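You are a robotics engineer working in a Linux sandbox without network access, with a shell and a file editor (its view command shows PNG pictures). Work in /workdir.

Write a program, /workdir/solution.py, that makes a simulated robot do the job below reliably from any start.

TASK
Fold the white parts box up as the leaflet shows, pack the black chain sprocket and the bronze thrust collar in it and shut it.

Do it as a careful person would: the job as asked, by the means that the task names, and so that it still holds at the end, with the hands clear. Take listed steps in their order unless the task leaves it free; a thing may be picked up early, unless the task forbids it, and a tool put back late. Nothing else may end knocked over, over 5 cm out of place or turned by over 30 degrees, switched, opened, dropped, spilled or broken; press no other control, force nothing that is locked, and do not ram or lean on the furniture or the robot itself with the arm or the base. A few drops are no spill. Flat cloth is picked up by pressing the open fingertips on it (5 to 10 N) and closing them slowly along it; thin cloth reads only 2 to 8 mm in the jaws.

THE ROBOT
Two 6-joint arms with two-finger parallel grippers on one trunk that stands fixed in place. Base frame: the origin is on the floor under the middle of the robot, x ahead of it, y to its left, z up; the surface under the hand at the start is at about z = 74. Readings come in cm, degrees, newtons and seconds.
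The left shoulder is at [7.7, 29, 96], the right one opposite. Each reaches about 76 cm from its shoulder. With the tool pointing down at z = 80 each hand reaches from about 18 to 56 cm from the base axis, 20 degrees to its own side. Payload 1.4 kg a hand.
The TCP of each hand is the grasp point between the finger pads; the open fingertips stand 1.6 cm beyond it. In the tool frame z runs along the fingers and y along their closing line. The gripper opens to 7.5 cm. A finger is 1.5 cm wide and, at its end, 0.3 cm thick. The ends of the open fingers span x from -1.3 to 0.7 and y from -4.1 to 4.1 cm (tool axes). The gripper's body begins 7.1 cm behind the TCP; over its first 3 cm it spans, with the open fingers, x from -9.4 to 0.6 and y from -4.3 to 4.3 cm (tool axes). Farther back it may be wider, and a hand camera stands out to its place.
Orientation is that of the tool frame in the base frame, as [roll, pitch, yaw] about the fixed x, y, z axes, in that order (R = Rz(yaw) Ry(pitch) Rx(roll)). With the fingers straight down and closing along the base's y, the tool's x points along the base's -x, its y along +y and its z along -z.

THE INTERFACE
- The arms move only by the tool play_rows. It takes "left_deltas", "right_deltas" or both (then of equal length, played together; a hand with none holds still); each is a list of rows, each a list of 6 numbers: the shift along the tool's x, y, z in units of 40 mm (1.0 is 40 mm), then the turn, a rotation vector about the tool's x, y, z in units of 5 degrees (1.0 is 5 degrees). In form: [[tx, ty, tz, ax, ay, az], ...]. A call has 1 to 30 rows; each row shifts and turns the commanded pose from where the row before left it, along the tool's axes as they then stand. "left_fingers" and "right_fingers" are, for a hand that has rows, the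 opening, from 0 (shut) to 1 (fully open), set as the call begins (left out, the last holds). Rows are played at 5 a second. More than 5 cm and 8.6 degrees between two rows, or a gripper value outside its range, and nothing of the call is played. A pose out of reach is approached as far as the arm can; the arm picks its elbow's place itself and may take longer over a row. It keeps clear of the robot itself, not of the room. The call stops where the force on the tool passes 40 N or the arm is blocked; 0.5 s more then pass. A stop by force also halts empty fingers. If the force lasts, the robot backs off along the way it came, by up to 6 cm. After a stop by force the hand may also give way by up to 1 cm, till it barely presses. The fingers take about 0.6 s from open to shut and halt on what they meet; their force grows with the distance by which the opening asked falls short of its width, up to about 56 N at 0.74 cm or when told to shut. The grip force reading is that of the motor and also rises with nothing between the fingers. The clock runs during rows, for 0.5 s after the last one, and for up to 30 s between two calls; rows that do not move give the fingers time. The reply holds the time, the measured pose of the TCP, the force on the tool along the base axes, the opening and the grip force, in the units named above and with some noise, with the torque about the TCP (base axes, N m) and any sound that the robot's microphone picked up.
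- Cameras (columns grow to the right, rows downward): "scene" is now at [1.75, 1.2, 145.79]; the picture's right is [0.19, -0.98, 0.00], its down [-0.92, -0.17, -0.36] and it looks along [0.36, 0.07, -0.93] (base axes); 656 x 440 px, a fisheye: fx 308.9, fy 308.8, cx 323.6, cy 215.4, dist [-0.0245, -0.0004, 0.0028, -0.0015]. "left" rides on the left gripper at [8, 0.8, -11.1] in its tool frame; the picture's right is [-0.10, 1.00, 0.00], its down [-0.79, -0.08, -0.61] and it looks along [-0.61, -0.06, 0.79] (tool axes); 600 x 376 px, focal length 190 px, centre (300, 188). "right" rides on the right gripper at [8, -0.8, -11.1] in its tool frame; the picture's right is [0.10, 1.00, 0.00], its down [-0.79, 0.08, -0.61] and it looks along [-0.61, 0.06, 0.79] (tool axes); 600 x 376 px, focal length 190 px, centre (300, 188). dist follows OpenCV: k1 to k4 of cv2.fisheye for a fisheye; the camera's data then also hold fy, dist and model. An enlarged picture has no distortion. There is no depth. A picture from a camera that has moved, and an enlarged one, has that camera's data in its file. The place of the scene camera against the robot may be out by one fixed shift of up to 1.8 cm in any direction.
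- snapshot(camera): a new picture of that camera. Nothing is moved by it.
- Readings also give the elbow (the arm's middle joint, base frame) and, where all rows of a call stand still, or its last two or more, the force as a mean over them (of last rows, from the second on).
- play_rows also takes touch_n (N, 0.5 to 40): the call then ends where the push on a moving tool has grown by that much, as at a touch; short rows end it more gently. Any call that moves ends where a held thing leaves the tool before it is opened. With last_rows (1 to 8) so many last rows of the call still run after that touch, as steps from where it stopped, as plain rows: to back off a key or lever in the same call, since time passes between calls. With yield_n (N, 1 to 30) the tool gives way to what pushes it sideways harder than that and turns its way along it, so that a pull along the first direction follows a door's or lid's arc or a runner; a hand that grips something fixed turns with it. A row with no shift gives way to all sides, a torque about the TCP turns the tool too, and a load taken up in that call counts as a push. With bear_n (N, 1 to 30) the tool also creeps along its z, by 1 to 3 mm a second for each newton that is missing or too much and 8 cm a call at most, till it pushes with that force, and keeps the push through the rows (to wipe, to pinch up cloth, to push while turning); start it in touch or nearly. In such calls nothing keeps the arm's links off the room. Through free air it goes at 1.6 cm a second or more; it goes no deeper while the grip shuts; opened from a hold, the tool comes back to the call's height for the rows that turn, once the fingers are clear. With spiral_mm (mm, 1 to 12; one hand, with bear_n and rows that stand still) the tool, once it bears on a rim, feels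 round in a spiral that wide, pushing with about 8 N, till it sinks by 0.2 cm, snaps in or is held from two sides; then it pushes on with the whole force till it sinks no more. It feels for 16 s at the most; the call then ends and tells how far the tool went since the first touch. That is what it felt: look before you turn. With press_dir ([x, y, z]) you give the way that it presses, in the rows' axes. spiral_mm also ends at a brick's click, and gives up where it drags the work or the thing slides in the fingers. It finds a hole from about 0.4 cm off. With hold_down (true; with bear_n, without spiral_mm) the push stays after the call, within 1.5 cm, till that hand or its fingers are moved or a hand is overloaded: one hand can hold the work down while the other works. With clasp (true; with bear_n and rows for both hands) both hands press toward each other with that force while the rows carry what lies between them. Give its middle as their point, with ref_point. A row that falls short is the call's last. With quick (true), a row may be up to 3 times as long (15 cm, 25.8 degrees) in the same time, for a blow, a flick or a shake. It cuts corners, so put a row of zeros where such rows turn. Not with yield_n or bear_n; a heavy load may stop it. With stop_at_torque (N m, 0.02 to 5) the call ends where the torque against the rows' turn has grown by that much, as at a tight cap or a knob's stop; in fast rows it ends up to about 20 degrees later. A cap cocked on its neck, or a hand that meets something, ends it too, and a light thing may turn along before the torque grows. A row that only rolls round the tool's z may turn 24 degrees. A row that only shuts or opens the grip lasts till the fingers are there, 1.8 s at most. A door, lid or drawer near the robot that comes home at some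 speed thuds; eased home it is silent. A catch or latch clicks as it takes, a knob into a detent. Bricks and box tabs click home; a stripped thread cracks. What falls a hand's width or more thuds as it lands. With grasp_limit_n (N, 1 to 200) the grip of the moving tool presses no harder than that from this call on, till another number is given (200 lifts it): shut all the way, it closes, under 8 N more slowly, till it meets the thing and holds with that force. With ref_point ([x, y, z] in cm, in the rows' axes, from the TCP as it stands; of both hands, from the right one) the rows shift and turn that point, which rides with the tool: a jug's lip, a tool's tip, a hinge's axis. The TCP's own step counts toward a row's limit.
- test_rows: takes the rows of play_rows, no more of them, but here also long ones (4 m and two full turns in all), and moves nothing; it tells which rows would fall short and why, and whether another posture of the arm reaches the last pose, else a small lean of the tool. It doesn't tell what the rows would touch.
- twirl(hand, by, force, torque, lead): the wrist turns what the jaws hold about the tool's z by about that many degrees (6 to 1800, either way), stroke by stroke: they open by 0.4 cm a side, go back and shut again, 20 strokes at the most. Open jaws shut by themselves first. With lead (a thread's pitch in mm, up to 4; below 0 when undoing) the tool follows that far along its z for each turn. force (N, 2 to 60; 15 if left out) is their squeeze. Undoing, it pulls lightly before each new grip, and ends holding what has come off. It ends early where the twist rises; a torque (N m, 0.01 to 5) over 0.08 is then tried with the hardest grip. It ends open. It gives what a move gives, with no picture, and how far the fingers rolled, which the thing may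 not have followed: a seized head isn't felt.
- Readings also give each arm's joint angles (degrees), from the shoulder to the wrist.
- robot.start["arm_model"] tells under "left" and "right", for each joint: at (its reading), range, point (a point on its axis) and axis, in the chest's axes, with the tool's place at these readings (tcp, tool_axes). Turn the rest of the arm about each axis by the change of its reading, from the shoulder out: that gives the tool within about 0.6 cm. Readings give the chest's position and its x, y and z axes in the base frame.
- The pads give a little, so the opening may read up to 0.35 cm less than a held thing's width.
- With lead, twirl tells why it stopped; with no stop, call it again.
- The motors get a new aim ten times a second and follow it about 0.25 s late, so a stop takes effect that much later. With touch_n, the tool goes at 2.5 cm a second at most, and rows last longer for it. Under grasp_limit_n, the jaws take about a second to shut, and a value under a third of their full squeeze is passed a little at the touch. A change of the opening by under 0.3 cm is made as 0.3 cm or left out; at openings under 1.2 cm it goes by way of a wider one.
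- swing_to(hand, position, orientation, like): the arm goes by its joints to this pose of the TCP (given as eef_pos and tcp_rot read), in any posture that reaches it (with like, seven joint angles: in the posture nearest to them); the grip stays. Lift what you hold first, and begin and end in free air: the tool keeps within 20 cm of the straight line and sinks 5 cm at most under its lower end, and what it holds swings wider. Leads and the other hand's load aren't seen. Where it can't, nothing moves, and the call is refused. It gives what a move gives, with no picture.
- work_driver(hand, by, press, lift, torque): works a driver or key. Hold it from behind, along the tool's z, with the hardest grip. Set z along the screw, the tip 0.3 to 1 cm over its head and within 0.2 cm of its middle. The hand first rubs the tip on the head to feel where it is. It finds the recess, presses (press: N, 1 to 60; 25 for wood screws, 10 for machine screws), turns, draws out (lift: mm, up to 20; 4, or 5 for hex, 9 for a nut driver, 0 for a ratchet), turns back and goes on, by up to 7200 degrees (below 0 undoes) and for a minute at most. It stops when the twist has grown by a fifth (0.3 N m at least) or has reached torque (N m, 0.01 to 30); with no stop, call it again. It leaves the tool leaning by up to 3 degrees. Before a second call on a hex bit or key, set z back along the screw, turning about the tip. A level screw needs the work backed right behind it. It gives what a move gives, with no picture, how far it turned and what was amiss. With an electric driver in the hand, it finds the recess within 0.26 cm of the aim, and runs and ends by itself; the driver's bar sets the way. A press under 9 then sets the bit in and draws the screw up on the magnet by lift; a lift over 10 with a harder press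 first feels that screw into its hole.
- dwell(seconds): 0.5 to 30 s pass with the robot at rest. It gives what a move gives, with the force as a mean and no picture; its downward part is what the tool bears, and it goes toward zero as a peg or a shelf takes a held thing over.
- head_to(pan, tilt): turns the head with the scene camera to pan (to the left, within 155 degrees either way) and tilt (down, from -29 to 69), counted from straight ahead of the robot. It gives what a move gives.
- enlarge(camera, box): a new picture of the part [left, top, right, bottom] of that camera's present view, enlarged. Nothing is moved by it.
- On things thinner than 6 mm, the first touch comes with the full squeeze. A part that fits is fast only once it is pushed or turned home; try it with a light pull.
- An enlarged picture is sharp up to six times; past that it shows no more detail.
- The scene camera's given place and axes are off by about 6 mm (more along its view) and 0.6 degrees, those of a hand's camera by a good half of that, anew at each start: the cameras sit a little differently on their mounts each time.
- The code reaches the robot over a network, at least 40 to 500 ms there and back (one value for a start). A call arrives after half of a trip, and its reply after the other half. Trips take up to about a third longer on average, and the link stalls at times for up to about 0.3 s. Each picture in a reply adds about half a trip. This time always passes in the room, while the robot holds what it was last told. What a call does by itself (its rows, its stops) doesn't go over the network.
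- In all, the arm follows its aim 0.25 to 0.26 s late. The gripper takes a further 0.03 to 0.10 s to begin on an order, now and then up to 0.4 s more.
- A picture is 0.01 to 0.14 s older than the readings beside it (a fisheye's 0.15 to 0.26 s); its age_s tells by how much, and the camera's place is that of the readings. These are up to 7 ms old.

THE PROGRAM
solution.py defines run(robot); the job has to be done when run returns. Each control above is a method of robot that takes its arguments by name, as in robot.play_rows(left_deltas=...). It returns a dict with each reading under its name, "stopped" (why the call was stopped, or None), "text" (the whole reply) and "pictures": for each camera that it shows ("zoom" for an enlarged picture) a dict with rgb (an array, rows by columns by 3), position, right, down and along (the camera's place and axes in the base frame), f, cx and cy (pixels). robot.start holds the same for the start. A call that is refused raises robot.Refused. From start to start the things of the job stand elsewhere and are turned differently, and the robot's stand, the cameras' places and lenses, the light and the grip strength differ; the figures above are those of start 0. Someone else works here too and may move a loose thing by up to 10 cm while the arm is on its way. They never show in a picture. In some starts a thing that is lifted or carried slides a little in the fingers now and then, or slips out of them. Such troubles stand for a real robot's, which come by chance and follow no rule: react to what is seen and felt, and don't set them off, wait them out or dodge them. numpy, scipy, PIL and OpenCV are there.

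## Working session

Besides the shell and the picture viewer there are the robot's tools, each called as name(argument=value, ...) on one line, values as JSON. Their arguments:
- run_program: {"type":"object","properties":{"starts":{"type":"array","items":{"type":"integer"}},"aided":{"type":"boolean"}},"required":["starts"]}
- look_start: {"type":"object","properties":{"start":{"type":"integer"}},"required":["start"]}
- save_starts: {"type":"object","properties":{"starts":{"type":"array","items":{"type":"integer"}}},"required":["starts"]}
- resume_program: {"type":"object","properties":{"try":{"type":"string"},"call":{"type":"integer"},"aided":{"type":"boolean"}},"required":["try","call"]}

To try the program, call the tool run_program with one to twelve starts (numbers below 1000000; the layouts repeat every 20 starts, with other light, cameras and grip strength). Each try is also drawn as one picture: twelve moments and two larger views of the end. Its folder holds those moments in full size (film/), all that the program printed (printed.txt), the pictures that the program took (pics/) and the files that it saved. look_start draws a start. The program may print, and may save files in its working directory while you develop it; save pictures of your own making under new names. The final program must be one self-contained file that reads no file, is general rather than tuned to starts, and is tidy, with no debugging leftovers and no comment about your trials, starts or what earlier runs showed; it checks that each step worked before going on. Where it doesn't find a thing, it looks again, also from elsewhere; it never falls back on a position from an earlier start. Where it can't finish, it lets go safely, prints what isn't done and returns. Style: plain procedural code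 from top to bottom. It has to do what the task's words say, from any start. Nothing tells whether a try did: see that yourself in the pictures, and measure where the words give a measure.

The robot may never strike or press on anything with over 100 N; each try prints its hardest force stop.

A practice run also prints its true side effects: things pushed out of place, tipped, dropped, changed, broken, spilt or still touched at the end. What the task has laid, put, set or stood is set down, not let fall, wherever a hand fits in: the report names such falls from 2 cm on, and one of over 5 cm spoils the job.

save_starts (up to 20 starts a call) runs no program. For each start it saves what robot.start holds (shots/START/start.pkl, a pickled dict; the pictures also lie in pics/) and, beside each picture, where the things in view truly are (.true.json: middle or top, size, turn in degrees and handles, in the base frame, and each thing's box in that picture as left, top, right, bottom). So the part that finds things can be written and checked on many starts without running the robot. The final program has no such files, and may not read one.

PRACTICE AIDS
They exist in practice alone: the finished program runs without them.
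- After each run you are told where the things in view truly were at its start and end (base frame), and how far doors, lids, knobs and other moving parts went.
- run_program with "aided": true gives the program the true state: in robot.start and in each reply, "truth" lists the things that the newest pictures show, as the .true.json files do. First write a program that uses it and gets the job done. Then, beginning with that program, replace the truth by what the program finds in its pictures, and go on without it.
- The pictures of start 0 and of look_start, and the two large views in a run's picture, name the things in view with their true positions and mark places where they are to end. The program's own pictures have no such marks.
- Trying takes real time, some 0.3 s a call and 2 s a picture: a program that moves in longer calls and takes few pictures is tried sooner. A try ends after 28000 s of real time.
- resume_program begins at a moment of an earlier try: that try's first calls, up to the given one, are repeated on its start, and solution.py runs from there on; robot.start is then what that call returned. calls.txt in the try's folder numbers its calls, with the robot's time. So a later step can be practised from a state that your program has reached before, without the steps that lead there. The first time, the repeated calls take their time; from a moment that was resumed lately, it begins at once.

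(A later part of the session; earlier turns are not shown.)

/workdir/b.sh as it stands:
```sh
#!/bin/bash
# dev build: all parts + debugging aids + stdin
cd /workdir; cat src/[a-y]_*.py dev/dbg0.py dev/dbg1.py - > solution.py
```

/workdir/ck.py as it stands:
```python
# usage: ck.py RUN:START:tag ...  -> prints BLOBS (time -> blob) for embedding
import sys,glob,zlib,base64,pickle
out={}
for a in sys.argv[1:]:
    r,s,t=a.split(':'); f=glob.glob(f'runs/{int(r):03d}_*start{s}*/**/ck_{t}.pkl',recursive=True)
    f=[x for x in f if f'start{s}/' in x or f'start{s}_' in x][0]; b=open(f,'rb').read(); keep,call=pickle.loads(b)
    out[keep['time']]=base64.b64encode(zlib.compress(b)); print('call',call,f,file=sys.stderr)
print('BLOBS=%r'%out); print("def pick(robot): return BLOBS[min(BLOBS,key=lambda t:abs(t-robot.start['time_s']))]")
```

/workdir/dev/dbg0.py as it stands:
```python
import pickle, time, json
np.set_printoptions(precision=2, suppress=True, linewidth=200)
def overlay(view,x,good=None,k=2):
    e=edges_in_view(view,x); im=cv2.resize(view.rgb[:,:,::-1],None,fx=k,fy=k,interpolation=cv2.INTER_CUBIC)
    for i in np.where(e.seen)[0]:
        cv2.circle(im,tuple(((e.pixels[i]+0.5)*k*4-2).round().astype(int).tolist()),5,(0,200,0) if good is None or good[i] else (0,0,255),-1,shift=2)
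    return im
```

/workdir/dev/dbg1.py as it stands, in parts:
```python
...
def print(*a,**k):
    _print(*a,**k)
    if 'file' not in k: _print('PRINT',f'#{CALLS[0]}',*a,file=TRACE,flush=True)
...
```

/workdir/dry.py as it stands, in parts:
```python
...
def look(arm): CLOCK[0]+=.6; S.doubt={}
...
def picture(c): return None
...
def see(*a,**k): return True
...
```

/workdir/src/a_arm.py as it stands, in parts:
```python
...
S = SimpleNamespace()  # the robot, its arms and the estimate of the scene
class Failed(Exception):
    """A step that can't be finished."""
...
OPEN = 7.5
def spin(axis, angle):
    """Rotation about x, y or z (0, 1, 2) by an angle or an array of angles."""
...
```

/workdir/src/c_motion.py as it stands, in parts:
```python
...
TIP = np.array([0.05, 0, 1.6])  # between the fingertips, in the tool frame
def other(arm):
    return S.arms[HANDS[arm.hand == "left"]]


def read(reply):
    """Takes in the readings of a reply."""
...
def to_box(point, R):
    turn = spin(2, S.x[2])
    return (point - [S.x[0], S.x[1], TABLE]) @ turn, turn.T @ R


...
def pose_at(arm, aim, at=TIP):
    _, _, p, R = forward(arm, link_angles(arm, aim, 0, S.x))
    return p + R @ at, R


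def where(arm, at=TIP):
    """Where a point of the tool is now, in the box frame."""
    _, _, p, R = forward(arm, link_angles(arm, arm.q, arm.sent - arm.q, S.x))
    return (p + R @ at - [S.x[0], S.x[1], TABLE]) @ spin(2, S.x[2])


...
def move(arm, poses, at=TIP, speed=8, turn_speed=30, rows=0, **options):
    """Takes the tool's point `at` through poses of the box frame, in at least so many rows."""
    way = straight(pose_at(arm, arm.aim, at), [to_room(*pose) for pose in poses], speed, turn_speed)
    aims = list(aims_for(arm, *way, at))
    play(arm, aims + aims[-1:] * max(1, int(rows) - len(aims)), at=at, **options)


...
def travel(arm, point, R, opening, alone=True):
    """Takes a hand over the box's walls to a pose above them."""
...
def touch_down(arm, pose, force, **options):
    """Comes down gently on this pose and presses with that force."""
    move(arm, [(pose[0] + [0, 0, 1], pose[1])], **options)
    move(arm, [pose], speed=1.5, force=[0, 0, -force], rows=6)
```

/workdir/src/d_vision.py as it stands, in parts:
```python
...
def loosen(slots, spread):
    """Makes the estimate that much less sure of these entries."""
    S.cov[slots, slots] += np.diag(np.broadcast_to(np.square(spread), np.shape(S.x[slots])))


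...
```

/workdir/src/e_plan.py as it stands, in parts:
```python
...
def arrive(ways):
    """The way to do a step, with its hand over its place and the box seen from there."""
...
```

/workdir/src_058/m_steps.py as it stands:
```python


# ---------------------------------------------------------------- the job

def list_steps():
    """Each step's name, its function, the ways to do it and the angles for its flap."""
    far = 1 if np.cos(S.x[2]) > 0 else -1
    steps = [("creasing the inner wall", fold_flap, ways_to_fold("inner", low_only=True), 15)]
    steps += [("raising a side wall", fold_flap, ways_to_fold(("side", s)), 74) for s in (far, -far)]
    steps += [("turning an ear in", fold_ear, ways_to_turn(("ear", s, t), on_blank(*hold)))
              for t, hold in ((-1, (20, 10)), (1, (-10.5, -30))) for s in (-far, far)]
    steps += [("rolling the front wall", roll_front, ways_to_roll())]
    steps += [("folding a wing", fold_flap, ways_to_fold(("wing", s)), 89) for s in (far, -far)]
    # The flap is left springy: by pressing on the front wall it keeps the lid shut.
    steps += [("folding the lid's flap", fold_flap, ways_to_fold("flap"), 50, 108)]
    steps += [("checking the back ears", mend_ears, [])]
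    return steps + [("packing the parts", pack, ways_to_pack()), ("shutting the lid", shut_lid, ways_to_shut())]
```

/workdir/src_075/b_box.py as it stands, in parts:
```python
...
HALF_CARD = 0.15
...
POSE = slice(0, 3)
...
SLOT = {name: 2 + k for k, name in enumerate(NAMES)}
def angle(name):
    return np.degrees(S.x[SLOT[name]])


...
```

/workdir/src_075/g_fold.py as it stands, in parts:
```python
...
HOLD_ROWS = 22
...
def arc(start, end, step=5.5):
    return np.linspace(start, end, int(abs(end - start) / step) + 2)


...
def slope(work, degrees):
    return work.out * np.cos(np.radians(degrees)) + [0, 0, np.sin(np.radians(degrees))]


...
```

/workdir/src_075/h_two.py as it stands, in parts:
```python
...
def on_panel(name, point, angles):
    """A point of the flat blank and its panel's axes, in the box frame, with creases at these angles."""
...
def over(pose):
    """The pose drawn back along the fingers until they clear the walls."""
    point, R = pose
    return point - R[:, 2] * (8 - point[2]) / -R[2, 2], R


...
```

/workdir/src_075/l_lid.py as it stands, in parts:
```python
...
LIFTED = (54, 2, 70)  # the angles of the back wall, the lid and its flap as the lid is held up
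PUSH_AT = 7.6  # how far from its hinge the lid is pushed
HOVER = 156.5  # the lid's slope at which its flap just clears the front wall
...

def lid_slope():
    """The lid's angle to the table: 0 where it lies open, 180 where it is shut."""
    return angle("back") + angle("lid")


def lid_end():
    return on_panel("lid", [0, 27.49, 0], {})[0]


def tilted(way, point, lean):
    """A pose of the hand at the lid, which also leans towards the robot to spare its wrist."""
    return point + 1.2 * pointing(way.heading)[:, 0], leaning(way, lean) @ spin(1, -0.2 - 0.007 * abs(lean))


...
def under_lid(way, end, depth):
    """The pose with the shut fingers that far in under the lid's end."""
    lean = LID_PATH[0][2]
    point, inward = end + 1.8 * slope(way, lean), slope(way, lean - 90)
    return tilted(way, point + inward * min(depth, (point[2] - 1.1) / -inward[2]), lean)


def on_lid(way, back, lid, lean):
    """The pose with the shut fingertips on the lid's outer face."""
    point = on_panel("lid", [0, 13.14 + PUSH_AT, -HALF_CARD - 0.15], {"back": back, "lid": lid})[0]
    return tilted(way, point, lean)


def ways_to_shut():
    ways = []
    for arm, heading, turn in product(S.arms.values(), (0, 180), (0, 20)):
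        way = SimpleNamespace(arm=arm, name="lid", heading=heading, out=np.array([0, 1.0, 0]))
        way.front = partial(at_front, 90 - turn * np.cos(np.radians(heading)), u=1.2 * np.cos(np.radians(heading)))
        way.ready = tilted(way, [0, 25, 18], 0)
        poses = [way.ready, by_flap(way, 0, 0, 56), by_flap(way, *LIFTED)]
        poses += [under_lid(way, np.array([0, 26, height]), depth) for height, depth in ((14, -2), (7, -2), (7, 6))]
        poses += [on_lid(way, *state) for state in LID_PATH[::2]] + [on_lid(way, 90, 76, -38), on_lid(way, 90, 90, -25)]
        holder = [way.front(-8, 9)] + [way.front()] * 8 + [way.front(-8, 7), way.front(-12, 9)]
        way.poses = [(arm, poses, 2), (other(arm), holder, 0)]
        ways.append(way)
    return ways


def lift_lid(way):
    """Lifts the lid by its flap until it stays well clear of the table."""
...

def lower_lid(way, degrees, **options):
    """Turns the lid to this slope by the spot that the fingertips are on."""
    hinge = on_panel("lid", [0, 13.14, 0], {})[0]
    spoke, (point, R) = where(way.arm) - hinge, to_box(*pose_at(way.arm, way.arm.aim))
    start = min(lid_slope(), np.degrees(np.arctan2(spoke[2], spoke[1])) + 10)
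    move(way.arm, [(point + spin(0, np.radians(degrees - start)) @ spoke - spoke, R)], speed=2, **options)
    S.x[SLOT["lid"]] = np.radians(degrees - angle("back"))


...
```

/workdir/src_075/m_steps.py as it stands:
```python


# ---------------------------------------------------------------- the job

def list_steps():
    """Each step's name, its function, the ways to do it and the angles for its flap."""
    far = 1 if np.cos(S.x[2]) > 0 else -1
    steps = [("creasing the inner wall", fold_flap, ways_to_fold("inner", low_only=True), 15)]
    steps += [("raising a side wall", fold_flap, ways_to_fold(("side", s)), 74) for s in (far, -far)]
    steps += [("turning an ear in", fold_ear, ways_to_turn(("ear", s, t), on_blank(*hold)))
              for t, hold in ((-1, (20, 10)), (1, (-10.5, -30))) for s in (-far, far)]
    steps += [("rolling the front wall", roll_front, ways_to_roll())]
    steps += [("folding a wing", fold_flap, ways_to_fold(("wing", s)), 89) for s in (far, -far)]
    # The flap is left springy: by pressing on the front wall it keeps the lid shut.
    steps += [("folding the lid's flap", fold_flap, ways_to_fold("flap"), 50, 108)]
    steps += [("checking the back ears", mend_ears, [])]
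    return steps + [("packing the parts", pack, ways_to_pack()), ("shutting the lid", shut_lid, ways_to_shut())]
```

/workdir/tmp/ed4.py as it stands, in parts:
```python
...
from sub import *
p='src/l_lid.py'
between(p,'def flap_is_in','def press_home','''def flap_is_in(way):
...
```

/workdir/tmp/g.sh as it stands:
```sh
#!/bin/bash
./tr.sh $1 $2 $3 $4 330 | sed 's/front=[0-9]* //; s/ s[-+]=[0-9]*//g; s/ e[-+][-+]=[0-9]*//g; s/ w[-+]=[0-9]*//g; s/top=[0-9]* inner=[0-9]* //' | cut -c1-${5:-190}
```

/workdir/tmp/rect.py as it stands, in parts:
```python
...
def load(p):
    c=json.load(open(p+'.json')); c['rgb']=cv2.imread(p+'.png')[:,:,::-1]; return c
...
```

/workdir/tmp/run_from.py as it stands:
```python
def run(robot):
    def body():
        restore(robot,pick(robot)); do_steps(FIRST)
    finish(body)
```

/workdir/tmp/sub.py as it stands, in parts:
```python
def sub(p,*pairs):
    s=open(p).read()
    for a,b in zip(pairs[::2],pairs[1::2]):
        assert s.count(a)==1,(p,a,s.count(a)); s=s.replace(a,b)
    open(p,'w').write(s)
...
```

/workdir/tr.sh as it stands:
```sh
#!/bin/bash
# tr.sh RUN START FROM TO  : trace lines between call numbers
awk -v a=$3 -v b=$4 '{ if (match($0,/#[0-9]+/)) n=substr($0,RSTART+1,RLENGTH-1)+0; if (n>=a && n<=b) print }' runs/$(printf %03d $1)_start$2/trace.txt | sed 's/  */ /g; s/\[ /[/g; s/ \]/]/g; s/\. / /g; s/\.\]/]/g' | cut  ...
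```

```bash
cd /workdir; cat tmp/sub.py; cat > tmp/e1.py <<'EOF'
import sys; sys.path.insert(0,'tmp')
from sub import *
p='src/l_lid.py'
s=open(p).read()
head=s[:s.index('def lower_lid')]
tail='''def inner_tip(way):
    """The tip of the finger that is on the lid, in the tool frame."""
    return TIP - [0, np.sign(way.ready[1][1, 1]) * OPEN / 2, 0]


def lower_lid(way, degrees, **options):
    """Turns the hand on the lid about the lid's hinge, until the lid has this slope."""
    arm, tip, hinge = way.arm, inner_tip(way), on_panel("lid", [0, 13.14, 0], {})[0]
    spoke, (point, R) = where(arm, tip) - hinge, to_box(*pose_at(arm, arm.aim, tip))
    turn = spin(0, np.radians(degrees - min(lid_slope(), np.degrees(np.arctan2(spoke[2], spoke[1])) + 10)))
    move(arm, [(hinge + turn @ (point - hinge), turn @ R)], tip, turn_speed=15, rows=4, **options)
    S.x[SLOT["lid"]] = np.radians(degrees - angle("back"))


def watch_lid(way, **ranges):
    """Looks at the lid with the other hand's camera, these creases being in doubt. Gives its slope."""
    loosen(POSE, [0.6, 0.6, 0.02])
    if not see(picture(other(way.arm).hand), ranges):
        raise Failed("the lid isn't seen")
    return lid_slope()


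def at_flap(way, degrees):
    """The pose with the other hand's fingertips on the outer face of the flap at this angle."""
    point = on_panel("flap", [0, 27.49 + 3, -HALF_CARD], {"flap": degrees})[0]
    return way.front(point[1] - 0.43, point[2] - 0.34)


def swing_lid(way):
    """Pushes the back wall up and the lid over. The outer finger comes to stand behind the wall, as a stop for the box."""
    arm, holder = way.arm, other(way.arm)
    if lid_slope() < 60:
        point, R = under_lid(way, lid_end(), -2)
        move(arm, [(np.r_[point[:2], 16], R), (point, R), under_lid(way, lid_end(), 6)], opening=0)
    S.doubt, S.safe_height = {"back": (18, 90), "lid": (0, 96)}, 20
    for state in LID_PATH:
        move(arm, [on_lid(way, *state)], speed=6, opening=state[3])
    S.x[[SLOT["back"], SLOT["lid"], SLOT["ear", -1, 1], SLOT["ear", 1, 1]]] = np.radians([90, state[1], 90, 90])
    move(holder, [way.front(-7.1, 6.9)], force=[0, 0, 0], rows=2)
    move(holder, [way.front(-12, 8), way.front(*WATCH)])


def hover_lid(way):
    """Brings the lid to where its flap hangs well above the front wall. Gives the pose of the hand on it."""
    for _ in range(5):
        if abs(watch_lid(way, lid=(39, 84)) - HOVER) < 3:
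            return to_box(*pose_at(way.arm, way.arm.aim))
        lower_lid(way, HOVER)
    raise Failed("the lid doesn't follow the hand")


def push_flap(way, depth):
    """Pushes the flap in over the front wall and draws it down behind it; the hand on the lid follows."""
    holder = other(way.arm)
    poses = [at_flap(way, x) for x in arc(min(angle("flap"), 65) - 28, 114, 10)]
    move(holder, [way.front(WATCH[0], poses[0][0][2]), poses[0]])
    move(holder, poses[1:] + [way.front(depth - 5.7, 7.1)], speed=3)
    move(holder, [way.front(depth - 6.4, 6.1)], speed=3, force=[0, 0, -3], rows=3)
    lower_lid(way, 168, force=[0, 0, -1.5])
    move(holder, [way.front(-8, 6.6), way.front(-12, 8), way.front(*WATCH)], force=[0, 0, 0])
    S.x[SLOT["back"]] = np.radians(87)


def flap_is_in(way):
    """Sees, from over the front wall, whether the lid is well down and its flap doesn't stick out."""
    move(other(way.arm), [way.front(-10, 12.5)])
    seen = watch_lid(way, lid=(60, 93), flap=(42, 99))
    move(other(way.arm), [way.front(*WATCH)])
    return seen > 161 and seen + angle("flap") > 243


def tuck_flap(way):
    """Works the lid down until its flap is behind the front wall."""
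    for depth in (0, 0.4, 0.8):
        hover = hover_lid(way)
        push_flap(way, depth)
        if flap_is_in(way):
            return
        move(way.arm, [hover], turn_speed=15, force=[0, 0, 0], rows=10)
    raise Failed("the flap doesn't go in")


def press_home(way):
    """Presses the lid down flush with the walls or, if it won't stay so, as far as it goes."""
    arm, tip = way.arm, inner_tip(way)
    lower_lid(way, 180)
    S.x[SLOT["flap"]] = np.pi / 2
    point, R = to_box(*pose_at(arm, arm.aim, tip))
    for press in (2.5, 12):
        move(arm, [(point, R)], tip, speed=2, force=[0, 0, -press], rows=HOLD_ROWS + 6)
        move(arm, [(point + [0, 0.3, 2.2], R)], tip, speed=2, force=[0, 0, 0], rows=10)
        if watch_lid(way, lid=(69, 96)) > 176.5:
            break
    move(arm, [(point + [0, 2, 8], R)], tip, rows=12)
    if watch_lid(way, lid=(39, 96)) < 174:
        raise Failed("the lid doesn't stay shut")
    S.doubt, S.safe_height = {}, 11


def shut_lid(ways):
    """Shuts the box; the other hand holds it down at first and then tucks the flap in."""
    way = arrive(ways)
    if lid_slope() > 174:
        return
    holder = other(way.arm)
    travel(holder, *way.front(-8, 9), 0, alone=False)
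    touch_down(holder, way.front(), 12)
    loosen(POSE, [0.3, 0.3, 0.02])
    look(way.arm)
    lift_lid(way)
    swing_lid(way)
    flap = S.x[SLOT["flap"]]
    try:
        if watch_lid(way, lid=(39, 96)) < 163 or not flap_is_in(way):
            tuck_flap(way)
        press_home(way)
    except Failed:
        S.x[SLOT["flap"]] = flap
        raise
'''
open(p,'w').write(head+tail)
s=open(p).read()
a=s.index('PUSH_AT = 7.6'); b=s.index('def lid_slope')
s=s[:a]+'''PUSH_AT = 6.2  # how far from its hinge the lid is pushed
HOVER = 150  # the lid's slope as its flap is pushed in
WATCH = (-12.5, 10.5)  # from where the other hand watches the lid
# The angles of the back wall and the lid, the tool's lean and its opening.
LID_PATH = ((40, 10, -55, 0), (60, 26, -52, 3.7), (75, 37, -46, OPEN), (92, 47, -42, OPEN), (92, 57, -43, OPEN))


'''+s[b:]
s=s.replace('''def on_lid(way, back, lid, lean):
    """The pose with the shut fingertips on the lid's outer face."""''','''def on_lid(way, back, lid, lean, opening=OPEN):
    """The pose with the inner fingertip on the lid's outer face."""''')
s=s.replace('''{"back": back, "lid": lid})[0]
    return tilted(way, point, lean)''','''{"back": back, "lid": lid})[0]
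    return tilted(way, point + slope(way, lean) * opening / 2, lean)''')
s=s.replace('''[on_lid(way, 90, 76, -38), on_lid(way, 90, 90, -25)]
        holder = [way.front(-8, 9)] + [way.front()] * 8 + [way.front(-8, 7), way.front(-12, 9)]
        way.poses = [(arm, poses, 2), (other(arm), holder, 0)]''','''[on_lid(way, 90, 78, -24), on_lid(way, 90, 90, -12)]
        holder = [way.front(-8, 9)] + [way.front()] * 7 + [way.front(-5.6, 9.5), way.front(-6.4), way.front(*WATCH)]
        way.poses = [(arm, poses, 4), (other(arm), holder, 0)]''')
open(p,'w').write(s)
sub('src/m_steps.py','50, 108)','50, 113)')
EOF
python3 tmp/e1.py; cat dry.py; cat tmp/all.sh
```

```text
def sub(p,*pairs):
    s=open(p).read()
    for a,b in zip(pairs[::2],pairs[1::2]):
        assert s.count(a)==1,(p,a,s.count(a)); s=s.replace(a,b)
    open(p,'w').write(s)
def between(p,a,b,new):
    s=open(p).read(); i=s.index(a); j=s.index(b,i) if b else len(s); open(p,'w').write(s[:i]+new+s[j:])
# offline dry run: usage dry.py START [steps-expression]; ideal robot, no vision
import sys,json,pickle,glob,time,traceback
src=''.join(open(f).read() for f in sorted(glob.glob('src/[a-y]_*.py'))); exec(compile(src,'SRC','exec'))
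np.set_printoptions(precision=1,suppress=True,linewidth=200)
n=int(sys.argv[1]); st=pickle.load(open(f'shots/{n}/start.pkl','rb')); T={}
for c in ['scene','left','right']:
    for t in json.load(open(f'shots/{n}/pics/000_{c}.true.json'))['things']: T[t['name']]=t
LAY=[(39,14.9,6),(43.1,10.2,0),(40.1,18.2,12),(38.8,12.5,9),(31.2,20.8,-15),(38.7,28.8,0),(39.1,4.6,0),(43.4,20.4,14),(30,4,19),(32.4,17.6,30),(40.4,20.8,7),(28.4,18.3,-17),(40.9,16.2,-27),(39.6,19.6,-4),(32.9,12.2,-37),(31.9,14.1,25),(41.6,17.3,23),(30.7,15.1,-17),(28.8,29.9,-160),(33.8,5.4,-4)]
S.arms={h:make_arm(st,h) for h in HANDS}; read(dict(st,stopped=None)); x,y,a=LAY[n]; start_estimate(x,y,np.radians(a)); S.safe_height=8; S.next_steps=[]
try: R=json.load(open('tmp/room.json'))[str(n)]
except Exception: R=dict(edge=min(25,x-8),foot=[{0:65,8:48,6:51}.get(n,57),25],yaw=-90,parts=[T[k]['centre'][:2] for k in ('black chain sprocket','bronze thrust collar') if k in T])
S.table_edge=R['edge']; S.table_end=R['end']; S.leaflet=SimpleNamespace(foot=np.array([*R['foot'],TABLE]),axes=spin(2,np.radians(R['yaw']+90))@spin(1,np.radians(15))@spin(2,-np.pi/2),half_width=22)
S.parts=[np.array(p) for p in R['parts']]
CLOCK=[0,0]; LAST=[None]
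def panel_gap(c,r):
    turns,shifts=panel_frames(S.x)[:2]; out={}
    for k,nm in enumerate(NAMES):
        if abs(turns[k][2,2])>.99 and shifts[k][2]<TABLE+.5 and turns[k][2,2]>0: continue
        p=(c-shifts[k])@turns[k]; o=np.array(PANELS[nm][3]); s=np.roll(o,-1,0)-o; w=s[:,::-1]*[1,-1]/norm(s)[:,None]
        b=np.maximum((p[...,:2]@w.T-(o*w).sum(1)).max(-1),0); out[nm]=(np.hypot(b,p[...,2])-r-.15).min()
    return out
def play(arm,aims,opening=None,force=None,at=TIP,**o):
    if opening is not None: arm.opening=max(opening,.2)
    S.heard='click'
    if opening==0 and o.get('grasp_limit_n')==12: arm.opening=6.7
    Q=np.array(aims); Qt=Q+sag(arm,Q); c,r=balls(arm,Qt,arm.opening); c2,r2=balls(other(arm),other(arm).aim,other(arm).opening)
    w=[(norm(c[:,:,None]-c2)-r[:,None]-r2).min(),(room_gap(c)-r).min(),slack(arm,Q).min(),(c[:,2:,2]-r[2:]).min()-TABLE]
    f=sys._getframe(1)
    while f.f_code.co_name in('move','glide','<listcomp>','pin','touch_down','travel','rise','park'): f=f.f_back
    mine=f.f_locals.get('way',f.f_locals.get('work')); nm=getattr(mine,'name',None)
    skip=[k for k in NAMES if nm in lineage(k) or k in lineage(nm)[:3]*(nm in('inner','lid','flap','back'))] if nm and mine.arm is arm else []
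    hit={k:round(float(g),1) for k,g in panel_gap(c,r).items() if g<0 and k not in skip and f.f_code.co_name not in('drag','carry')}
    hit={k:g for k,g in hit.items() if not (f.f_code.co_name=='roll_front' and k[0]=='ear' and k[2]<0)}
    if w[0]<4.5 or w[1]<.7 or w[2]<1 or w[3]<0 or hit: print('  TIGHT',f.f_code.co_name,f.f_lineno-f.f_code.co_firstlineno,arm.hand[0],'arms/room/joint/table',np.round(w,1),hit)
    arm.aim=arm.sent=arm.q=Q[-1]; CLOCK[0]+=0.2*len(Q)+0.8*(1+(len(Q)-1)//30); CLOCK[1]+=1; return True
def look(arm): CLOCK[0]+=.6; S.doubt={}
S.doubt={}; S.way=None
def picture(c): return None
def find_discs(v,xs,ys): return [np.array([xs.mean(),ys.mean()])]
def see(*a,**k): return True
def parts_inside(arm): return [np.array([-2.9,0,0])]*(2-len(S.parts))
def fit_fingertips(v): pass
def convey(arm,poses,**o): arm.opening=2.8; move(arm,poses,**o)
def wrap(name):
    f=globals()[name]
    def g(*a,**k):
        t=time.time(); r=f(*a,**k)
        if name in('drag','carry'): print(' ',name,a[0].arm.hand[0],'to',S.x[:2],np.degrees(S.x[2]).round())
        elif name=='station': LAST[0]=r; CLOCK[0]+=time.time()-t
        else: print(f'{CLOCK[0]:.0f}s {CLOCK[1]}',name,getattr(a[0][0],'name','') if a else '',LAST[0] and LAST[0].arm.hand[0],f'cpu {time.time()-t:.1f}')
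        return r
    globals()[name]=g
for k in 'drag carry station fold_flap fold_ear roll_front pack shut_lid'.split():
    if k in globals(): wrap(k)
_pick_up=pick_up
def pick_up(work,tilt):
    _pick_up(work,tilt); S.x[SLOT[work.name]]=np.radians(20)
def watch_lid(way,**r):
    if 'flap' in r: S.x[SLOT['flap']]=np.pi/2
    return lid_slope()
_prise=prise
def prise(work,most):
    a=angle(work.name); _prise(work,most)
    S.x[SLOT[work.name]]=np.radians(18 if work.name=='inner' else 24 if a<5 else 62 if most<120 else 72)
def why(ways,box):
    box=np.array([[box[0],box[1],np.radians(box[2])]]); turn,shift=spin(2,box[0,2]),np.r_[box[0,:2],TABLE]
    for way in sorted(ways,key=lambda w:-margins(w,box)[0])[:4]:
        out=[]; B=[]
        for arm,poses,op in way.poses:
            p,R=map(np.array,zip(*poses)); q=aims_for(arm,p@turn.T+shift,turn@R); sl=slack(arm,q); k=sl.argmin(); room=np.degrees(np.minimum(q[k]-arm.limits[:,0],arm.limits[:,1]-q[k]))
            c,r=balls(arm,q,op); B.append(c); out.append(f'{arm.hand[0]} slack {sl.min():.0f}@{k} J{room.argmin()+1 if room.min()<=sl.min()+.01 else "str"} room {(room_gap(c)-r).min():.1f}')
        if len(B)==2: g=(norm(B[0][:,:,None]-B[1][:,None])-r[:,None]-r).min((1,2)); out.append(f'gap {g}')
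        print('   ',*out)
def survey(ways):
    boxes=np.stack(np.meshgrid(np.arange(26,47,1.5),np.arange(-12,36,3.),np.radians(np.arange(-48,49,8))),-1).reshape(-1,3); P,S.parts=S.parts,[]; boxes=boxes[blank_margins(boxes)>.7]; S.parts=P
    m=np.max([margins(w,boxes) for w in ways],0); o=m.argmax(); print('  n>1',(m>1).sum(),'of',len(m),'best',boxes[o,:2],np.degrees(boxes[o,2]).round(),m[o].round(1)); return boxes,m
def zoom(*a): pass
checkpoint=zoom
for arm in S.arms.values(): arm.aim=arm.sent=arm.q=parked(arm,0); arm.adrift=False; arm.force=np.zeros(3)
for arm in S.arms.values(): calibrate(arm)
put_aside(); print('parts',[np.round(p).tolist() for p in R['parts']],[p.round().tolist() for p in S.parts],round(CLOCK[0]))
exec(sys.argv[2] if len(sys.argv)>2 else open('tmp/steps.py').read())
#!/bin/bash
cd /workdir; seq ${1:-0} ${2:-19} | xargs -P2 -I{} sh -c 'python3 dry.py {} > tmp/dry_{}.txt 2>&1'
for n in $(seq ${1:-0} ${2:-19}); do echo "$n: drags $(grep -c ' drag ' tmp/dry_$n.txt) carries $(grep -c ' carry ' tmp/dry_$n.txt) | $(tail -1 tmp/dry_$n.txt)"; grep TIGHT tmp/dry_$n.txt | grep -v "hold_blank 3\|roll_front" | sort | uniq | head -4; done
```

```bash
cd /workdir; export OMP_NUM_THREADS=1; time bash tmp/all.sh > tmp/all.txt; grep -v TIGHT tmp/all.txt; grep TIGHT tmp/all.txt | awk '{print $2,$3}' | sort | uniq -c; grep TIGHT tmp/dry_5.txt | tail
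```

```text
0: drags 1 carries 2 | 849s 365 shut_lid lid l cpu 0.1
1: drags 1 carries 2 | 847s 365 shut_lid lid l cpu 0.1
2: drags 1 carries 1 | 830s 359 shut_lid lid l cpu 0.1
3: drags 1 carries 2 | 847s 365 shut_lid lid l cpu 0.1
4: drags 1 carries 3 | 859s 373 shut_lid lid l cpu 0.1
5: drags 0 carries 2 | 833s 358 shut_lid lid l cpu 0.1
6: drags 1 carries 3 | 859s 373 shut_lid lid l cpu 0.1
7: drags 1 carries 2 | 843s 365 shut_lid lid l cpu 0.1
8: drags 3 carries 3 | 885s 388 shut_lid lid l cpu 0.1
9: drags 1 carries 2 | 844s 365 shut_lid lid l cpu 0.1
10: drags 0 carries 3 | 853s 368 shut_lid lid l cpu 0.1
11: drags 1 carries 2 | 846s 364 shut_lid lid l cpu 0.1
12: drags 1 carries 2 | 844s 366 shut_lid lid l cpu 0.1
13: drags 0 carries 2 | 836s 360 shut_lid lid l cpu 0.1
14: drags 1 carries 1 | 831s 358 shut_lid lid l cpu 0.1
15: drags 1 carries 2 | 843s 365 shut_lid lid l cpu 0.1
16: drags 1 carries 2 | 850s 367 shut_lid lid l cpu 0.1
17: drags 1 carries 2 | 856s 364 shut_lid lid l cpu 0.1
18: drags 1 carries 6 | 901s 390 shut_lid lid r cpu 1.1
19: drags 1 carries 1 | 837s 359 shut_lid lid l cpu 0.1
      6 lower_lid 5
      3 press_home 7
      3 press_home 8
     17 push_flap 5
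     17 push_flap 6
     17 push_flap 8
      1 raise_front 5
     16 raise_front 8
  TIGHT raise_front 5 r arms/room/joint/table [20.3  0.7 47.8  6.4] {}
  TIGHT raise_front 8 r arms/room/joint/table [14.9  3.7 43.5  1.4] {'inner': -0.5}
  TIGHT snap_tabs 4 r arms/room/joint/table [ 8.4  8.  20.9  3.5] {('ear', -1, -1): -0.7, ('ear', 1, -1): -0.2}
  TIGHT snap_tabs 7 r arms/room/joint/table [ 8.3  7.8 21.1  3.2] {('ear', -1, -1): -0.7, ('ear', 1, -1): -0.3}
  TIGHT snap_tabs 7 r arms/room/joint/table [ 8.3  7.8 21.3  3.2] {('ear', -1, -1): -0.0}
  TIGHT snap_tabs 10 r arms/room/joint/table [ 8.3  7.8 21.3  3.2] {('ear', -1, -1): -0.0}
  TIGHT swing_lid 8 l arms/room/joint/table [ 8.8  3.1 28.2  4.8] {('ear', -1, 1): -0.1}
  TIGHT push_flap 5 r arms/room/joint/table [ 7.   7.  27.2  7. ] {'flap': -0.7}
  TIGHT push_flap 6 r arms/room/joint/table [ 7.7  7.6 27.7  6. ] {'flap': -0.8}
  TIGHT push_flap 8 r arms/room/joint/table [ 7.8  4.2 30.   6.3] {'flap': -0.3}
real	0m29.163s
user	0m52.923s
sys	0m3.552s
```

```bash
cd /workdir; export OMP_NUM_THREADS=1; grep -h -E "TIGHT (lower_lid|press_home)" tmp/all.txt | head -5; (python3 ck.py 76:25:13 76:19:13 76:30:13 76:18:13 76:11:13 76:27:13; echo "FIRST=13; RETRY=True; AIDED=False"; cat tmp/run_from.py) | ./b.sh; python3 - <<'EOF'
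import pickle,glob
for s in (25,19,30,18,11,27):
    k,c=pickle.load(open(glob.glob(f'/workdir/runs/076_start{s}/**/ck_13.pkl',recursive=True)[0],'rb')); print(s,c,k['time'])
EOF
```

```text
  TIGHT lower_lid 5 l arms/room/joint/table [ 6.9  0.7 24.3  5. ] {}
  TIGHT lower_lid 5 l arms/room/joint/table [12.2  0.5 31.3  5.6] {}
  TIGHT press_home 7 l arms/room/joint/table [12.2  0.5 37.2  5.9] {}
  TIGHT press_home 8 l arms/room/joint/table [12.4  0.5 37.4  6.3] {}
  TIGHT lower_lid 5 l arms/room/joint/table [ 6.9  0.7 24.2  5. ] {}
25 486 1023.2
19 490 1051.4
30 673 1239.5
18 655 1260.5
11 616 1309.9
27 502 1139.0
call 486 runs/076_start25/ck_13.pkl
call 490 runs/076_start19/ck_13.pkl
call 673 runs/076_start30/ck_13.pkl
call 655 runs/076_start18/ck_13.pkl
call 616 runs/076_start11/ck_13.pkl
call 502 runs/076_start27/ck_13.pkl
```

```bash
cd /workdir; export OMP_NUM_THREADS=1; sed -i 's/way.poses = \[(arm, poses, 4), (other(arm), holder, 0)\]/way.poses = [(arm, poses, 6), (other(arm), holder, 0)]/' src/l_lid.py; (python3 ck.py 76:25:13 76:19:13 76:30:13 76:18:13 76:11:13 76:27:13 2>/dev/null; echo "FIRST=13; RETRY=True; AIDED=False"; cat tmp/run_from.py) | ./b.sh; ls -la solution.py
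```

```text
-rw-r--r-- 1 agent agent 258667 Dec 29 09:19 solution.py
```

resume_program(try="076_start25", call=486, aided=true)

```text
start 25: the program ran to its end; ended at 1454 s after 191 calls; force stops 1, the hardest at 40 N; side effects: none; picture: runs/077_start25/film.png
truly, at the start (base frame, cm): white parts box middle [38.7, 28.9, 74.1], turned 0.0 degrees; black chain sprocket middle [41.0, 1.5, 74.8], turned -163.0 degrees; white parts box inside top [38.7, 29.0, 74.3], turned 0.0 degrees; bronze thrust collar middle [30.7, -0.3, 74.8], turned 179.0 degrees; white parts box left side middle [28.3, 28.9, 74.1], turned to -0.0 degrees (shut 90.0, open 0.0); white parts box left back ear middle [28.3, 39.1, 74.1], turned to 0.0 degrees (shut 90.0, open 0.0); white parts box back wall middle [38.7, 39.3, 74.1], turned to -0.0 degrees (shut 90.0, open 0.0); white parts box left front ear middle [28.3, 18.6, 74.1], turned to -0.0 degrees (shut 90.0, open 0.0); white parts box left lid wing middle [29.4, 49.5, 74.1], turned to 0.0 degrees (shut 90.0, open 0.0); white parts box front wall middle [38.7, 18.4, 74.1], turned to -0.0 degrees (shut 90.0, open 0.0); white parts box lid middle [38.7, 49.2, 74.1], turned to 0.0 degrees (shut 90.0, open 0.0); white parts box wall top middle [38.6, 15.3, 74.1], turned to -0.0 degrees (shut 90.0, open 0.0); white parts box right side middle [49.1, 28.8, 74.1], turned to -0.0 degrees (shut 90.0, open 0.0); white parts box right back ear middle [49.1, 39.1, 74.1], turned to 0.0 degrees (shut 90.0, open 0.0); white parts box inner wall middle [38.6, 12.3, 74.1], turned to -0.0 degrees (shut 90.0, open 0.0); white parts box right front ear middle [49.1, 18.6, 74.1], turned to -0.0 degrees (shut 90.0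, open 0.0)
truly, at the end (base frame, cm): white parts box middle [43.6, -7.7, 74.1], turned -22.0 degrees; black chain sprocket middle [40.4, -7.5, 75.1], turned -147.0 degrees; white parts box inside top [43.7, -7.6, 74.3], turned -22.0 degrees; bronze thrust collar middle [44.9, -11.6, 75.1], turned -165.0 degrees; white parts box wall top middle [40.9, -14.6, 79.7], turned to 88.4 degrees (shut 90.0, open 0.0); white parts box front wall middle [40.8, -14.9, 76.9], turned to 89.5 degrees (shut 90.0, open 0.0); white parts box inner wall middle [41.1, -14.2, 77.0], turned to 90.8 degrees (shut 90.0, open 0.0); white parts box left lid wing middle [40.0, 2.5, 85.6], turned to 91.9 degrees (shut 90.0, open 0.0); white parts box left side middle [36.5, -4.9, 76.9], turned to 89.6 degrees (shut 90.0, open 0.0); white parts box lid flap middle [46.3, -0.9, 93.6], turned to 56.4 degrees (shut 90.0, open 0.0); white parts box right side middle [50.8, -10.6, 76.9], turned to 89.2 degrees (shut 90.0, open 0.0); white parts box lid middle [47.4, 1.8, 85.5], turned to 46.7 degrees (shut 90.0, open 0.0); box leaflet middle [69.4, 34.4, 87.3], turned -91.0 degrees
truly, parts that move: white parts box left side turns from 90 (shut) to 0 (open) degrees: -0 at the start, -0 to 133 on the way, 89.6 at the end; white parts box left back ear turns from 90 (shut) to 0 (open) degrees: 0 at the start, 0 to 145.5 on the way, 86.9 at the end; white parts box back wall turns from 90 (shut) to 0 (open) degrees: -0 at the start, -5.2 to 90.5 on the way, 50.3 at the end; white parts box left front ear turns from 90 (shut) to 0 (open) degrees: -0 at the start, -0 to 146.3 on the way, 89.6 at the end; white parts box left lid wing turns from 90 (shut) to 0 (open) degrees: 0 at the start, 0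 to 159.1 on the way, 91.9 at the end; white parts box front wall turns from 90 (shut) to 0 (open) degrees: -0 at the start, -0.1 to 90.5 on the way, 89.5 at the end; white parts box lid turns from 90 (shut) to 0 (open) degrees: 0 at the start, -0.3 to 78.8 on the way, 46.7 at the end; white parts box wall top turns from 90 (shut) to 0 (open) degrees: -0 at the start, -0.3 to 90 on the way, 88.4 at the end
the flap doesn't go in; trying again
the lid doesn't follow the hand; trying again
the lid isn't seen; trying again
the lid isn't seen; trying again
a pose is out of the left arm's reach; trying again
FAILED a pose is out of the left arm's reach
1454 #677 end front=90 top=88 inner=91 lid=47 flap=56 s-=90 w-=92 s+=89 B[43.6, -7.7, 74.1],-22,0
real 1846
```

```bash
cd /workdir; bash tmp/g.sh 77 25 502 562 175
```

```text
 look 2 #502 l ok=True 295/0.88 dpose [1.9 -2.2] -2.5 {'front': -2.7, 'top': -13.6, 'inner': 9.8, 'lid': -3.8} 0.8s lid=6 flap=52 B[38.3, 2.2, 74.1],5,0
== 1066 #502 lift_lid lid l lid=6 flap=52 B[38.3, 2.2, 74.1],5,0
#503 swing_lid:5 l [-1.2 22.4 2.1] d [-0.8 -0.1 -0] F [-2 4 4] op 0.00 g 41 back=17 lid=8 flap=71 B[38.5, 2.1, 74.1],4,0
#504 swing_lid:8 l [-1.2 16.1 8.3] d [0.2 0.6 0.5] F [-1 8 -0] op 0.00 g 42 back=31 lid=28 flap=57 B[38.7, 1.9, 74.1],2,0
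#505 swing_lid:8 l [-1.2 12.3 9.6] d [0.1 0.1 0.2] F [-1 2 -3] op 3.71 g 0 back=62 lid=22 flap=56 B[38.7, 1.9, 74.1],2,0
#506 swing_lid:8 l [-1.2 9.6 8.6] d [0.2 0.1 0.1] F [-3 2 2] op 7.49 g 0 back=83 lid=21 B[38.7, 1.9, 74.1],2,0
#507 swing_lid:8 l [-1.2 5.7 7.4] d [0.1 0.5 -0] F [-3 4 2] op 7.49 g 0 back=90 lid=48 flap=56 B[38.7, 1.9, 74.1],2,0
#508 swing_lid:8 l [-1.2 5 6.6] d [0.1 0.4 0] F [1 1 3] op 7.49 g 0 back=90 lid=58 flap=56 B[38.7, 1.9, 74.1],2,0
#509 swing_lid:10 r [-1.2 -7.1 6.9] d [-0.3 -0.1 -0.3] F [-0 0 -3] op 0.00 g 43 back=90 lid=58 flap=56 B[38.7, 1.9, 74.1],2,0
#510 swing_lid:11 r [-1.2 -12.5 10.5] d [-0.1 -0.1 -0.2] F [-1 0 -2] op 0.00 g 43 back=90 lid=58 flap=56 B[38.7, 1.9, 74.1],2,0
== 1085 #510 swing_lid lid l back=90 lid=58 flap=56 B[38.7, 1.9, 74.1],2,0
 look 3 #511 r ok=True 77/0.65 dpose [1.8 -2.1] -2.8 {'front': -2.6, 'top': -13.6, 'inner': 9.8, 'flap': -3.1} 0.5s back=90 lid=58 flap=56 B[38.7, 1.9, 74.1],2,0
 look 4 #512 r ok=True 97/0.80 dpose [1.7 -2.4] -2.8 {'front': -2.4, 'top': -13.6, 'inner': 9.9, 'back': -2.7, 'lid': 2.7, 'flap': -2.8} 0.2s back=90 lid=58 flap=56 B[38.7, 1.
#513 push_flap:4 r [-1.2 -7.7 13.3] d [-0.1 0.2 -0] F [-3 -2 0] op 0.00 g 43 back=90 lid=58 flap=56 B[38.7, 1.9, 74.1],2,0
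#514 push_flap:5 r [-1.2 -5.7 7.1] d [0.1 -0.5 0.2] F [-0 -1 3] op 0.00 g 43 back=85 lid=66 flap=96 B[38.8, 1.9, 74.1],2,0
#515 push_flap:6 r [-1.2 -6.4 6.1] d [0 0.2 0.3] F [0 2 6] op 0.00 g 43 back=85 lid=66 flap=79 B[38.8, 1.9, 74.1],2,0
#516 lower_lid:5 l [-1.5 1.7 7.2] d [1.5 -0.3 2.6] F [-9 11 14] op 7.49 g 0 back=90 lid=59 flap=83 B[39.8, 0.8, 74.1],0,0
#517 push_flap:8 r [-1.2 -12.5 10.5] d [-0 -0.4 -0.4] F [-0 1 -2] op 0.00 g 42 back=86 lid=74 flap=57 B[39.9, -0.3, 74.1],-2,0
#518 flap_is_in:2 r [-1.2 -10 12.5] d [-0.2 0.1 -0.2] F [-0 -1 -2] op 0.00 g 43 back=86 lid=74 flap=57 B[39.9, -0.3, 74.1],-2,0
 look 5 #519 r ok=True 105/0.96 dpose [1.6 -2] -2.5 {'front': -2.7, 'top': -13.7, 'inner': 10.0} 3.8s back=86 lid=74 flap=57 B[39.9, -0.3, 74.1],-2,0
#520 flap_is_in:4 r [-1.2 -12.5 10.5] d [0.1 -0.2 0] F [-0 1 2] op 0.00 g 43 back=86 lid=74 flap=57 B[39.9, -0.3, 74.1],-2,0
#521 tuck_flap:7 l [-1.7 5.4 6.6] d [-0.1 -0.1 0.1] F [1 -0 2] op 7.49 g 0 back=88 lid=60 flap=57 B[39.9, -0.3, 74.1],-2,0
 look 6 #522 r ok=True 98/0.80 dpose [1.6 -2.4] -2.6 {'front': -2.4, 'top': -13.7, 'inner': 10.0, 'back': -2.4, 'lid': 2.2} 0.4s back=88 lid=60 flap=57 B[39.9, -0.3, 74.1],-2,
#523 push_flap:4 r [-1.2 -7.6 13] d [0.1 0.1 0.2] F [-4 -1 0] op 0.00 g 43 back=88 lid=60 flap=57 B[39.9, -0.3, 74.1],-2,0
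#524 push_flap:5 r [-1.2 -5.3 7.1] d [0.1 -0.5 0.2] F [0 -1 3] op 0.00 g 43 back=84 lid=66 flap=97 B[39.9, -0.3, 74.1],-2,0
#525 push_flap:6 r [-1.2 -6 6.1] d [-0.1 -0 0.2] F [1 1 5] op 0.00 g 43 back=84 lid=66 flap=71 B[39.9, -0.3, 74.1],-2,0
#526 lower_lid:5 l [-1.5 2.1 7.3] d [1.2 -0.2 2.5] F [-9 10 13] op 7.49 g 0 back=90 lid=58 flap=77 B[40.8, -1.1, 74.1],-4,0
#527 push_flap:8 r [-1.2 -12.5 10.5] d [0 -0.4 -0.3] F [-0 0 -3] op 0.00 g 43 back=86 lid=72 flap=58 B[40.8, -2.5, 74.1],-5,0
#528 flap_is_in:2 r [-1.2 -10 12.5] d [-0.2 -0.1 -0.2] F [1 -1 -3] op 0.00 g 43 back=86 lid=72 flap=58 B[40.8, -2.5, 74.1],-5,0
 look 7 #529 r ok=True 113/0.98 dpose [1.5 -2.1] -3.0 {'front': -2.6, 'top': -13.7, 'inner': 9.9} 3.6s back=86 lid=72 flap=58 B[40.8, -2.5, 74.1],-5,0
#530 flap_is_in:4 r [-1.2 -12.5 10.5] d [0 -0.2 0] F [-1 1 3] op 0.00 g 43 back=86 lid=73 flap=58 B[40.8, -2.5, 74.1],-5,0
#531 tuck_flap:7 l [-1.6 5.7 6.6] d [-0.2 0.1 0.1] F [-1 -1 2] op 7.49 g 0 back=87 lid=60 flap=58 B[40.8, -2.4, 74.1],-5,0
 look 8 #532 r ok=True 92/0.78 dpose [1.5 -2.5] -3.1 {'front': -2.4, 'top': -13.7, 'inner': 10.0, 'back': -2.3, 'lid': 2.2} 0.4s back=87 lid=60 flap=58 B[40.8, -2.4, 74.1],-5,
#533 lower_lid:5 l [-1.5 3.1 8.9] d [0.1 -0.2 0.4] F [-1 0 -2] op 7.49 g 0 back=88 lid=61 flap=58 B[40.8, -2.4, 74.1],-5,0
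 look 9 #534 r ok=True 95/0.79 dpose [1.5 -2.5] -3.1 {'front': -2.4, 'top': -13.7, 'inner': 10.0, 'back': -2.6, 'lid': 2.4} 0.4s back=88 lid=61 flap=58 B[40.8, -2.4, 74.1],-5,
#535 push_flap:4 r [-1.2 -7.5 13.1] d [0.1 0 0.4] F [-4 -3 1] op 0.00 g 43 back=88 lid=61 flap=58 B[40.8, -2.4, 74.1],-5,0
#536 push_flap:5 r [-1.2 -4.9 7.1] d [-0.1 -0.3 0.1] F [0 -3 2] op 0.00 g 43 back=84 lid=66 flap=107 B[40.8, -2.4, 74.1],-5,0
#537 push_flap:6 r [-1.2 -5.6 6.1] d [-0.1 -0.2 0.2] F [1 1 5] op 0.00 g 44 back=84 lid=66 flap=83 B[40.8, -2.4, 74.1],-5,0
#538 lower_lid:5 l [-1.4 2.3 7] d [1.2 -0.1 2.7] F [-9 10 14] op 7.49 g 0 back=90 lid=58 flap=90 B[41.6, -3.2, 74.1],-7,0
#539 push_flap:8 r [-1.2 -12.5 10.5] d [-0.1 -0.4 -0.2] F [-1 0 -2] op 0.00 g 43 back=86 lid=74 flap=60 B[41.6, -4.4, 74.1],-8,0
#540 flap_is_in:2 r [-1.2 -10 12.5] d [-0.2 -0 -0.1] F [-0 -0 -3] op 0.00 g 43 back=86 lid=74 flap=60 B[41.6, -4.4, 74.1],-8,0
 look 10 #541 r ok=True 110/0.97 dpose [1.3 -2.2] -3.3 {'front': -2.7, 'top': -13.7, 'inner': 10.1} 3.5s back=86 lid=74 flap=60 B[41.6, -4.4, 74.1],-8,0
#542 flap_is_in:4 r [-1.2 -12.5 10.5] d [0.1 -0.2 0] F [1 1 2] op 0.00 g 43 back=86 lid=74 flap=60 B[41.6, -4.4, 74.1],-8,0
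#543 tuck_flap:7 l [-1.6 6 6.5] d [-0.1 0.1 0.2] F [-0 1 2] op 7.49 g 0 back=88 lid=60 flap=60 B[41.6, -4.4, 74.1],-8,0
PRINT #543 the flap doesn't go in; trying again
#544 let_go:10 l [-1.5 6 6.5] d [-0.1 -0 0.4] F [-0 0 2] op 7.49 g 0 back=88 lid=60 flap=60 B[41.6, -4.4, 74.1],-8,0
#545 let_go:11 l [-3.6 8.1 9.2] d [0.2 -0 0.2] F [5 -2 -2] op 7.49 g 0 back=71 lid=54 B[41.6, -4.4, 74.1],-8,0
#546 rise:5 l [-3.6 8.1 21] d [0.6 -0 0.8] F [0 -0 -1] op 7.49 g 0 lid=43 flap=60 B[41.6, -4.4, 74.1],-8,0
#547 park:3 l [-18.6 37.5 23.8] d [-0.3 0.1 0.2] F [-0 -1 -3] op 7.49 g 0 flap=60 B[41.6, -4.4, 74.1],-8,0
#549 let_go:10 r [-1.2 -12.5 10.5] d [0.1 -0.3 -0.2] F [0 -1 0] op 2.50 g 0 flap=60 B[41.6, -4.4, 74.1],-8,0
#550 let_go:11 r [-0.4 -14.8 13.6] d [-0.1 -0.1 -0.2] F [-0 1 -4] op 2.50 g 0 flap=60 B[41.6, -4.4, 74.1],-8,0
#551 rise:5 r [-0.4 -14.8 21] d [0.2 -0.3 -0.1] F [-0 0 -2] op 2.50 g 0 lid=43 flap=60 B[41.6, -4.4, 74.1],-8,0
#552 park:3 r [-6.5 -30.3 23.6] d [0.1 -0.3 -0.2] F [-2 1 -2] op 2.50 g 0 back=50 lid=43 flap=60 B[41.6, -4.4, 74.1],-8,0
== 1176 #553 let_go back=50 lid=43 flap=60 B[41.6, -4.4, 74.1],-8,0
 look 11 #555 s ok=True 146/0.72 dpose [0.8 -1.1] -0.4 {'front': -2.9, 'top': -13.8, 'inner': 10.0, 'flap': -6.3, 'e-+': 3.0} 12.9s back=50 lid=43 flap=60 B[41.6, -4.4, 74.1],
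#556 travel:9 l [-1.1 25 18] d [-0.1 -0.3 -0.1] F [-5 0 -2] op 7.49 g 0 top=89 back=50 lid=43 flap=60 B[41.6, -4.4, 74.1],-8,0
 look 12 #557 l ok=True 113/0.82 dpose [1.5 -2.5] -2.7 {'front': -2.9, 'top': -13.9, 'back': -2.4, 'flap': -6.3, 'e-+': 2.9, 'e++': 3.6} 2.1s top=89 back=50 lid=43 flap=60 B[4
#558 travel:6 r [-4.2 -30.3 23.7] d [-0.1 0.2 0.1] F [0 -1 -2] op 2.50 g 0 top=89 back=50 lid=43 flap=60 B[41.6, -4.4, 74.1],-8,0
#559 travel:9 r [-1.2 -8 9] d [-0.4 0.1 -0.3] F [1 -1 2] op 0.00 g 45 back=50 lid=43 flap=60 B[41.6, -4.4, 74.1],-8,0
#560 touch_down:2 r [-1.2 -6.9 7.1] d [-0.2 -0 -0.1] F [1 -0 3] op 0.00 g 45 back=50 lid=43 flap=60 B[41.6, -4.4, 74.1],-8,0
#561 touch_down:3 r [-1.2 -6.9 6.1] d [-0.3 -0.3 -0.1] F [-1 -4 18] op 0.00 g 45 back=50 lid=43 flap=60 B[41.6, -4.4, 74.1],-8,0
 look 13 #562 l ok=True 113/0.83 dpose [1.5 -2.5] -2.8 {'front': -3.7, 'top': -14.0, 'inner': 10.0, 'back': -2.2, 'flap': -6.3, 'e-+': 2.8, 'e++': 3.4} 0.1s back=50 lid=43 fla
== 1206 #562 lift_lid lid l back=50 lid=43 flap=60 B[41.6, -4.4, 74.1],-8,0
```

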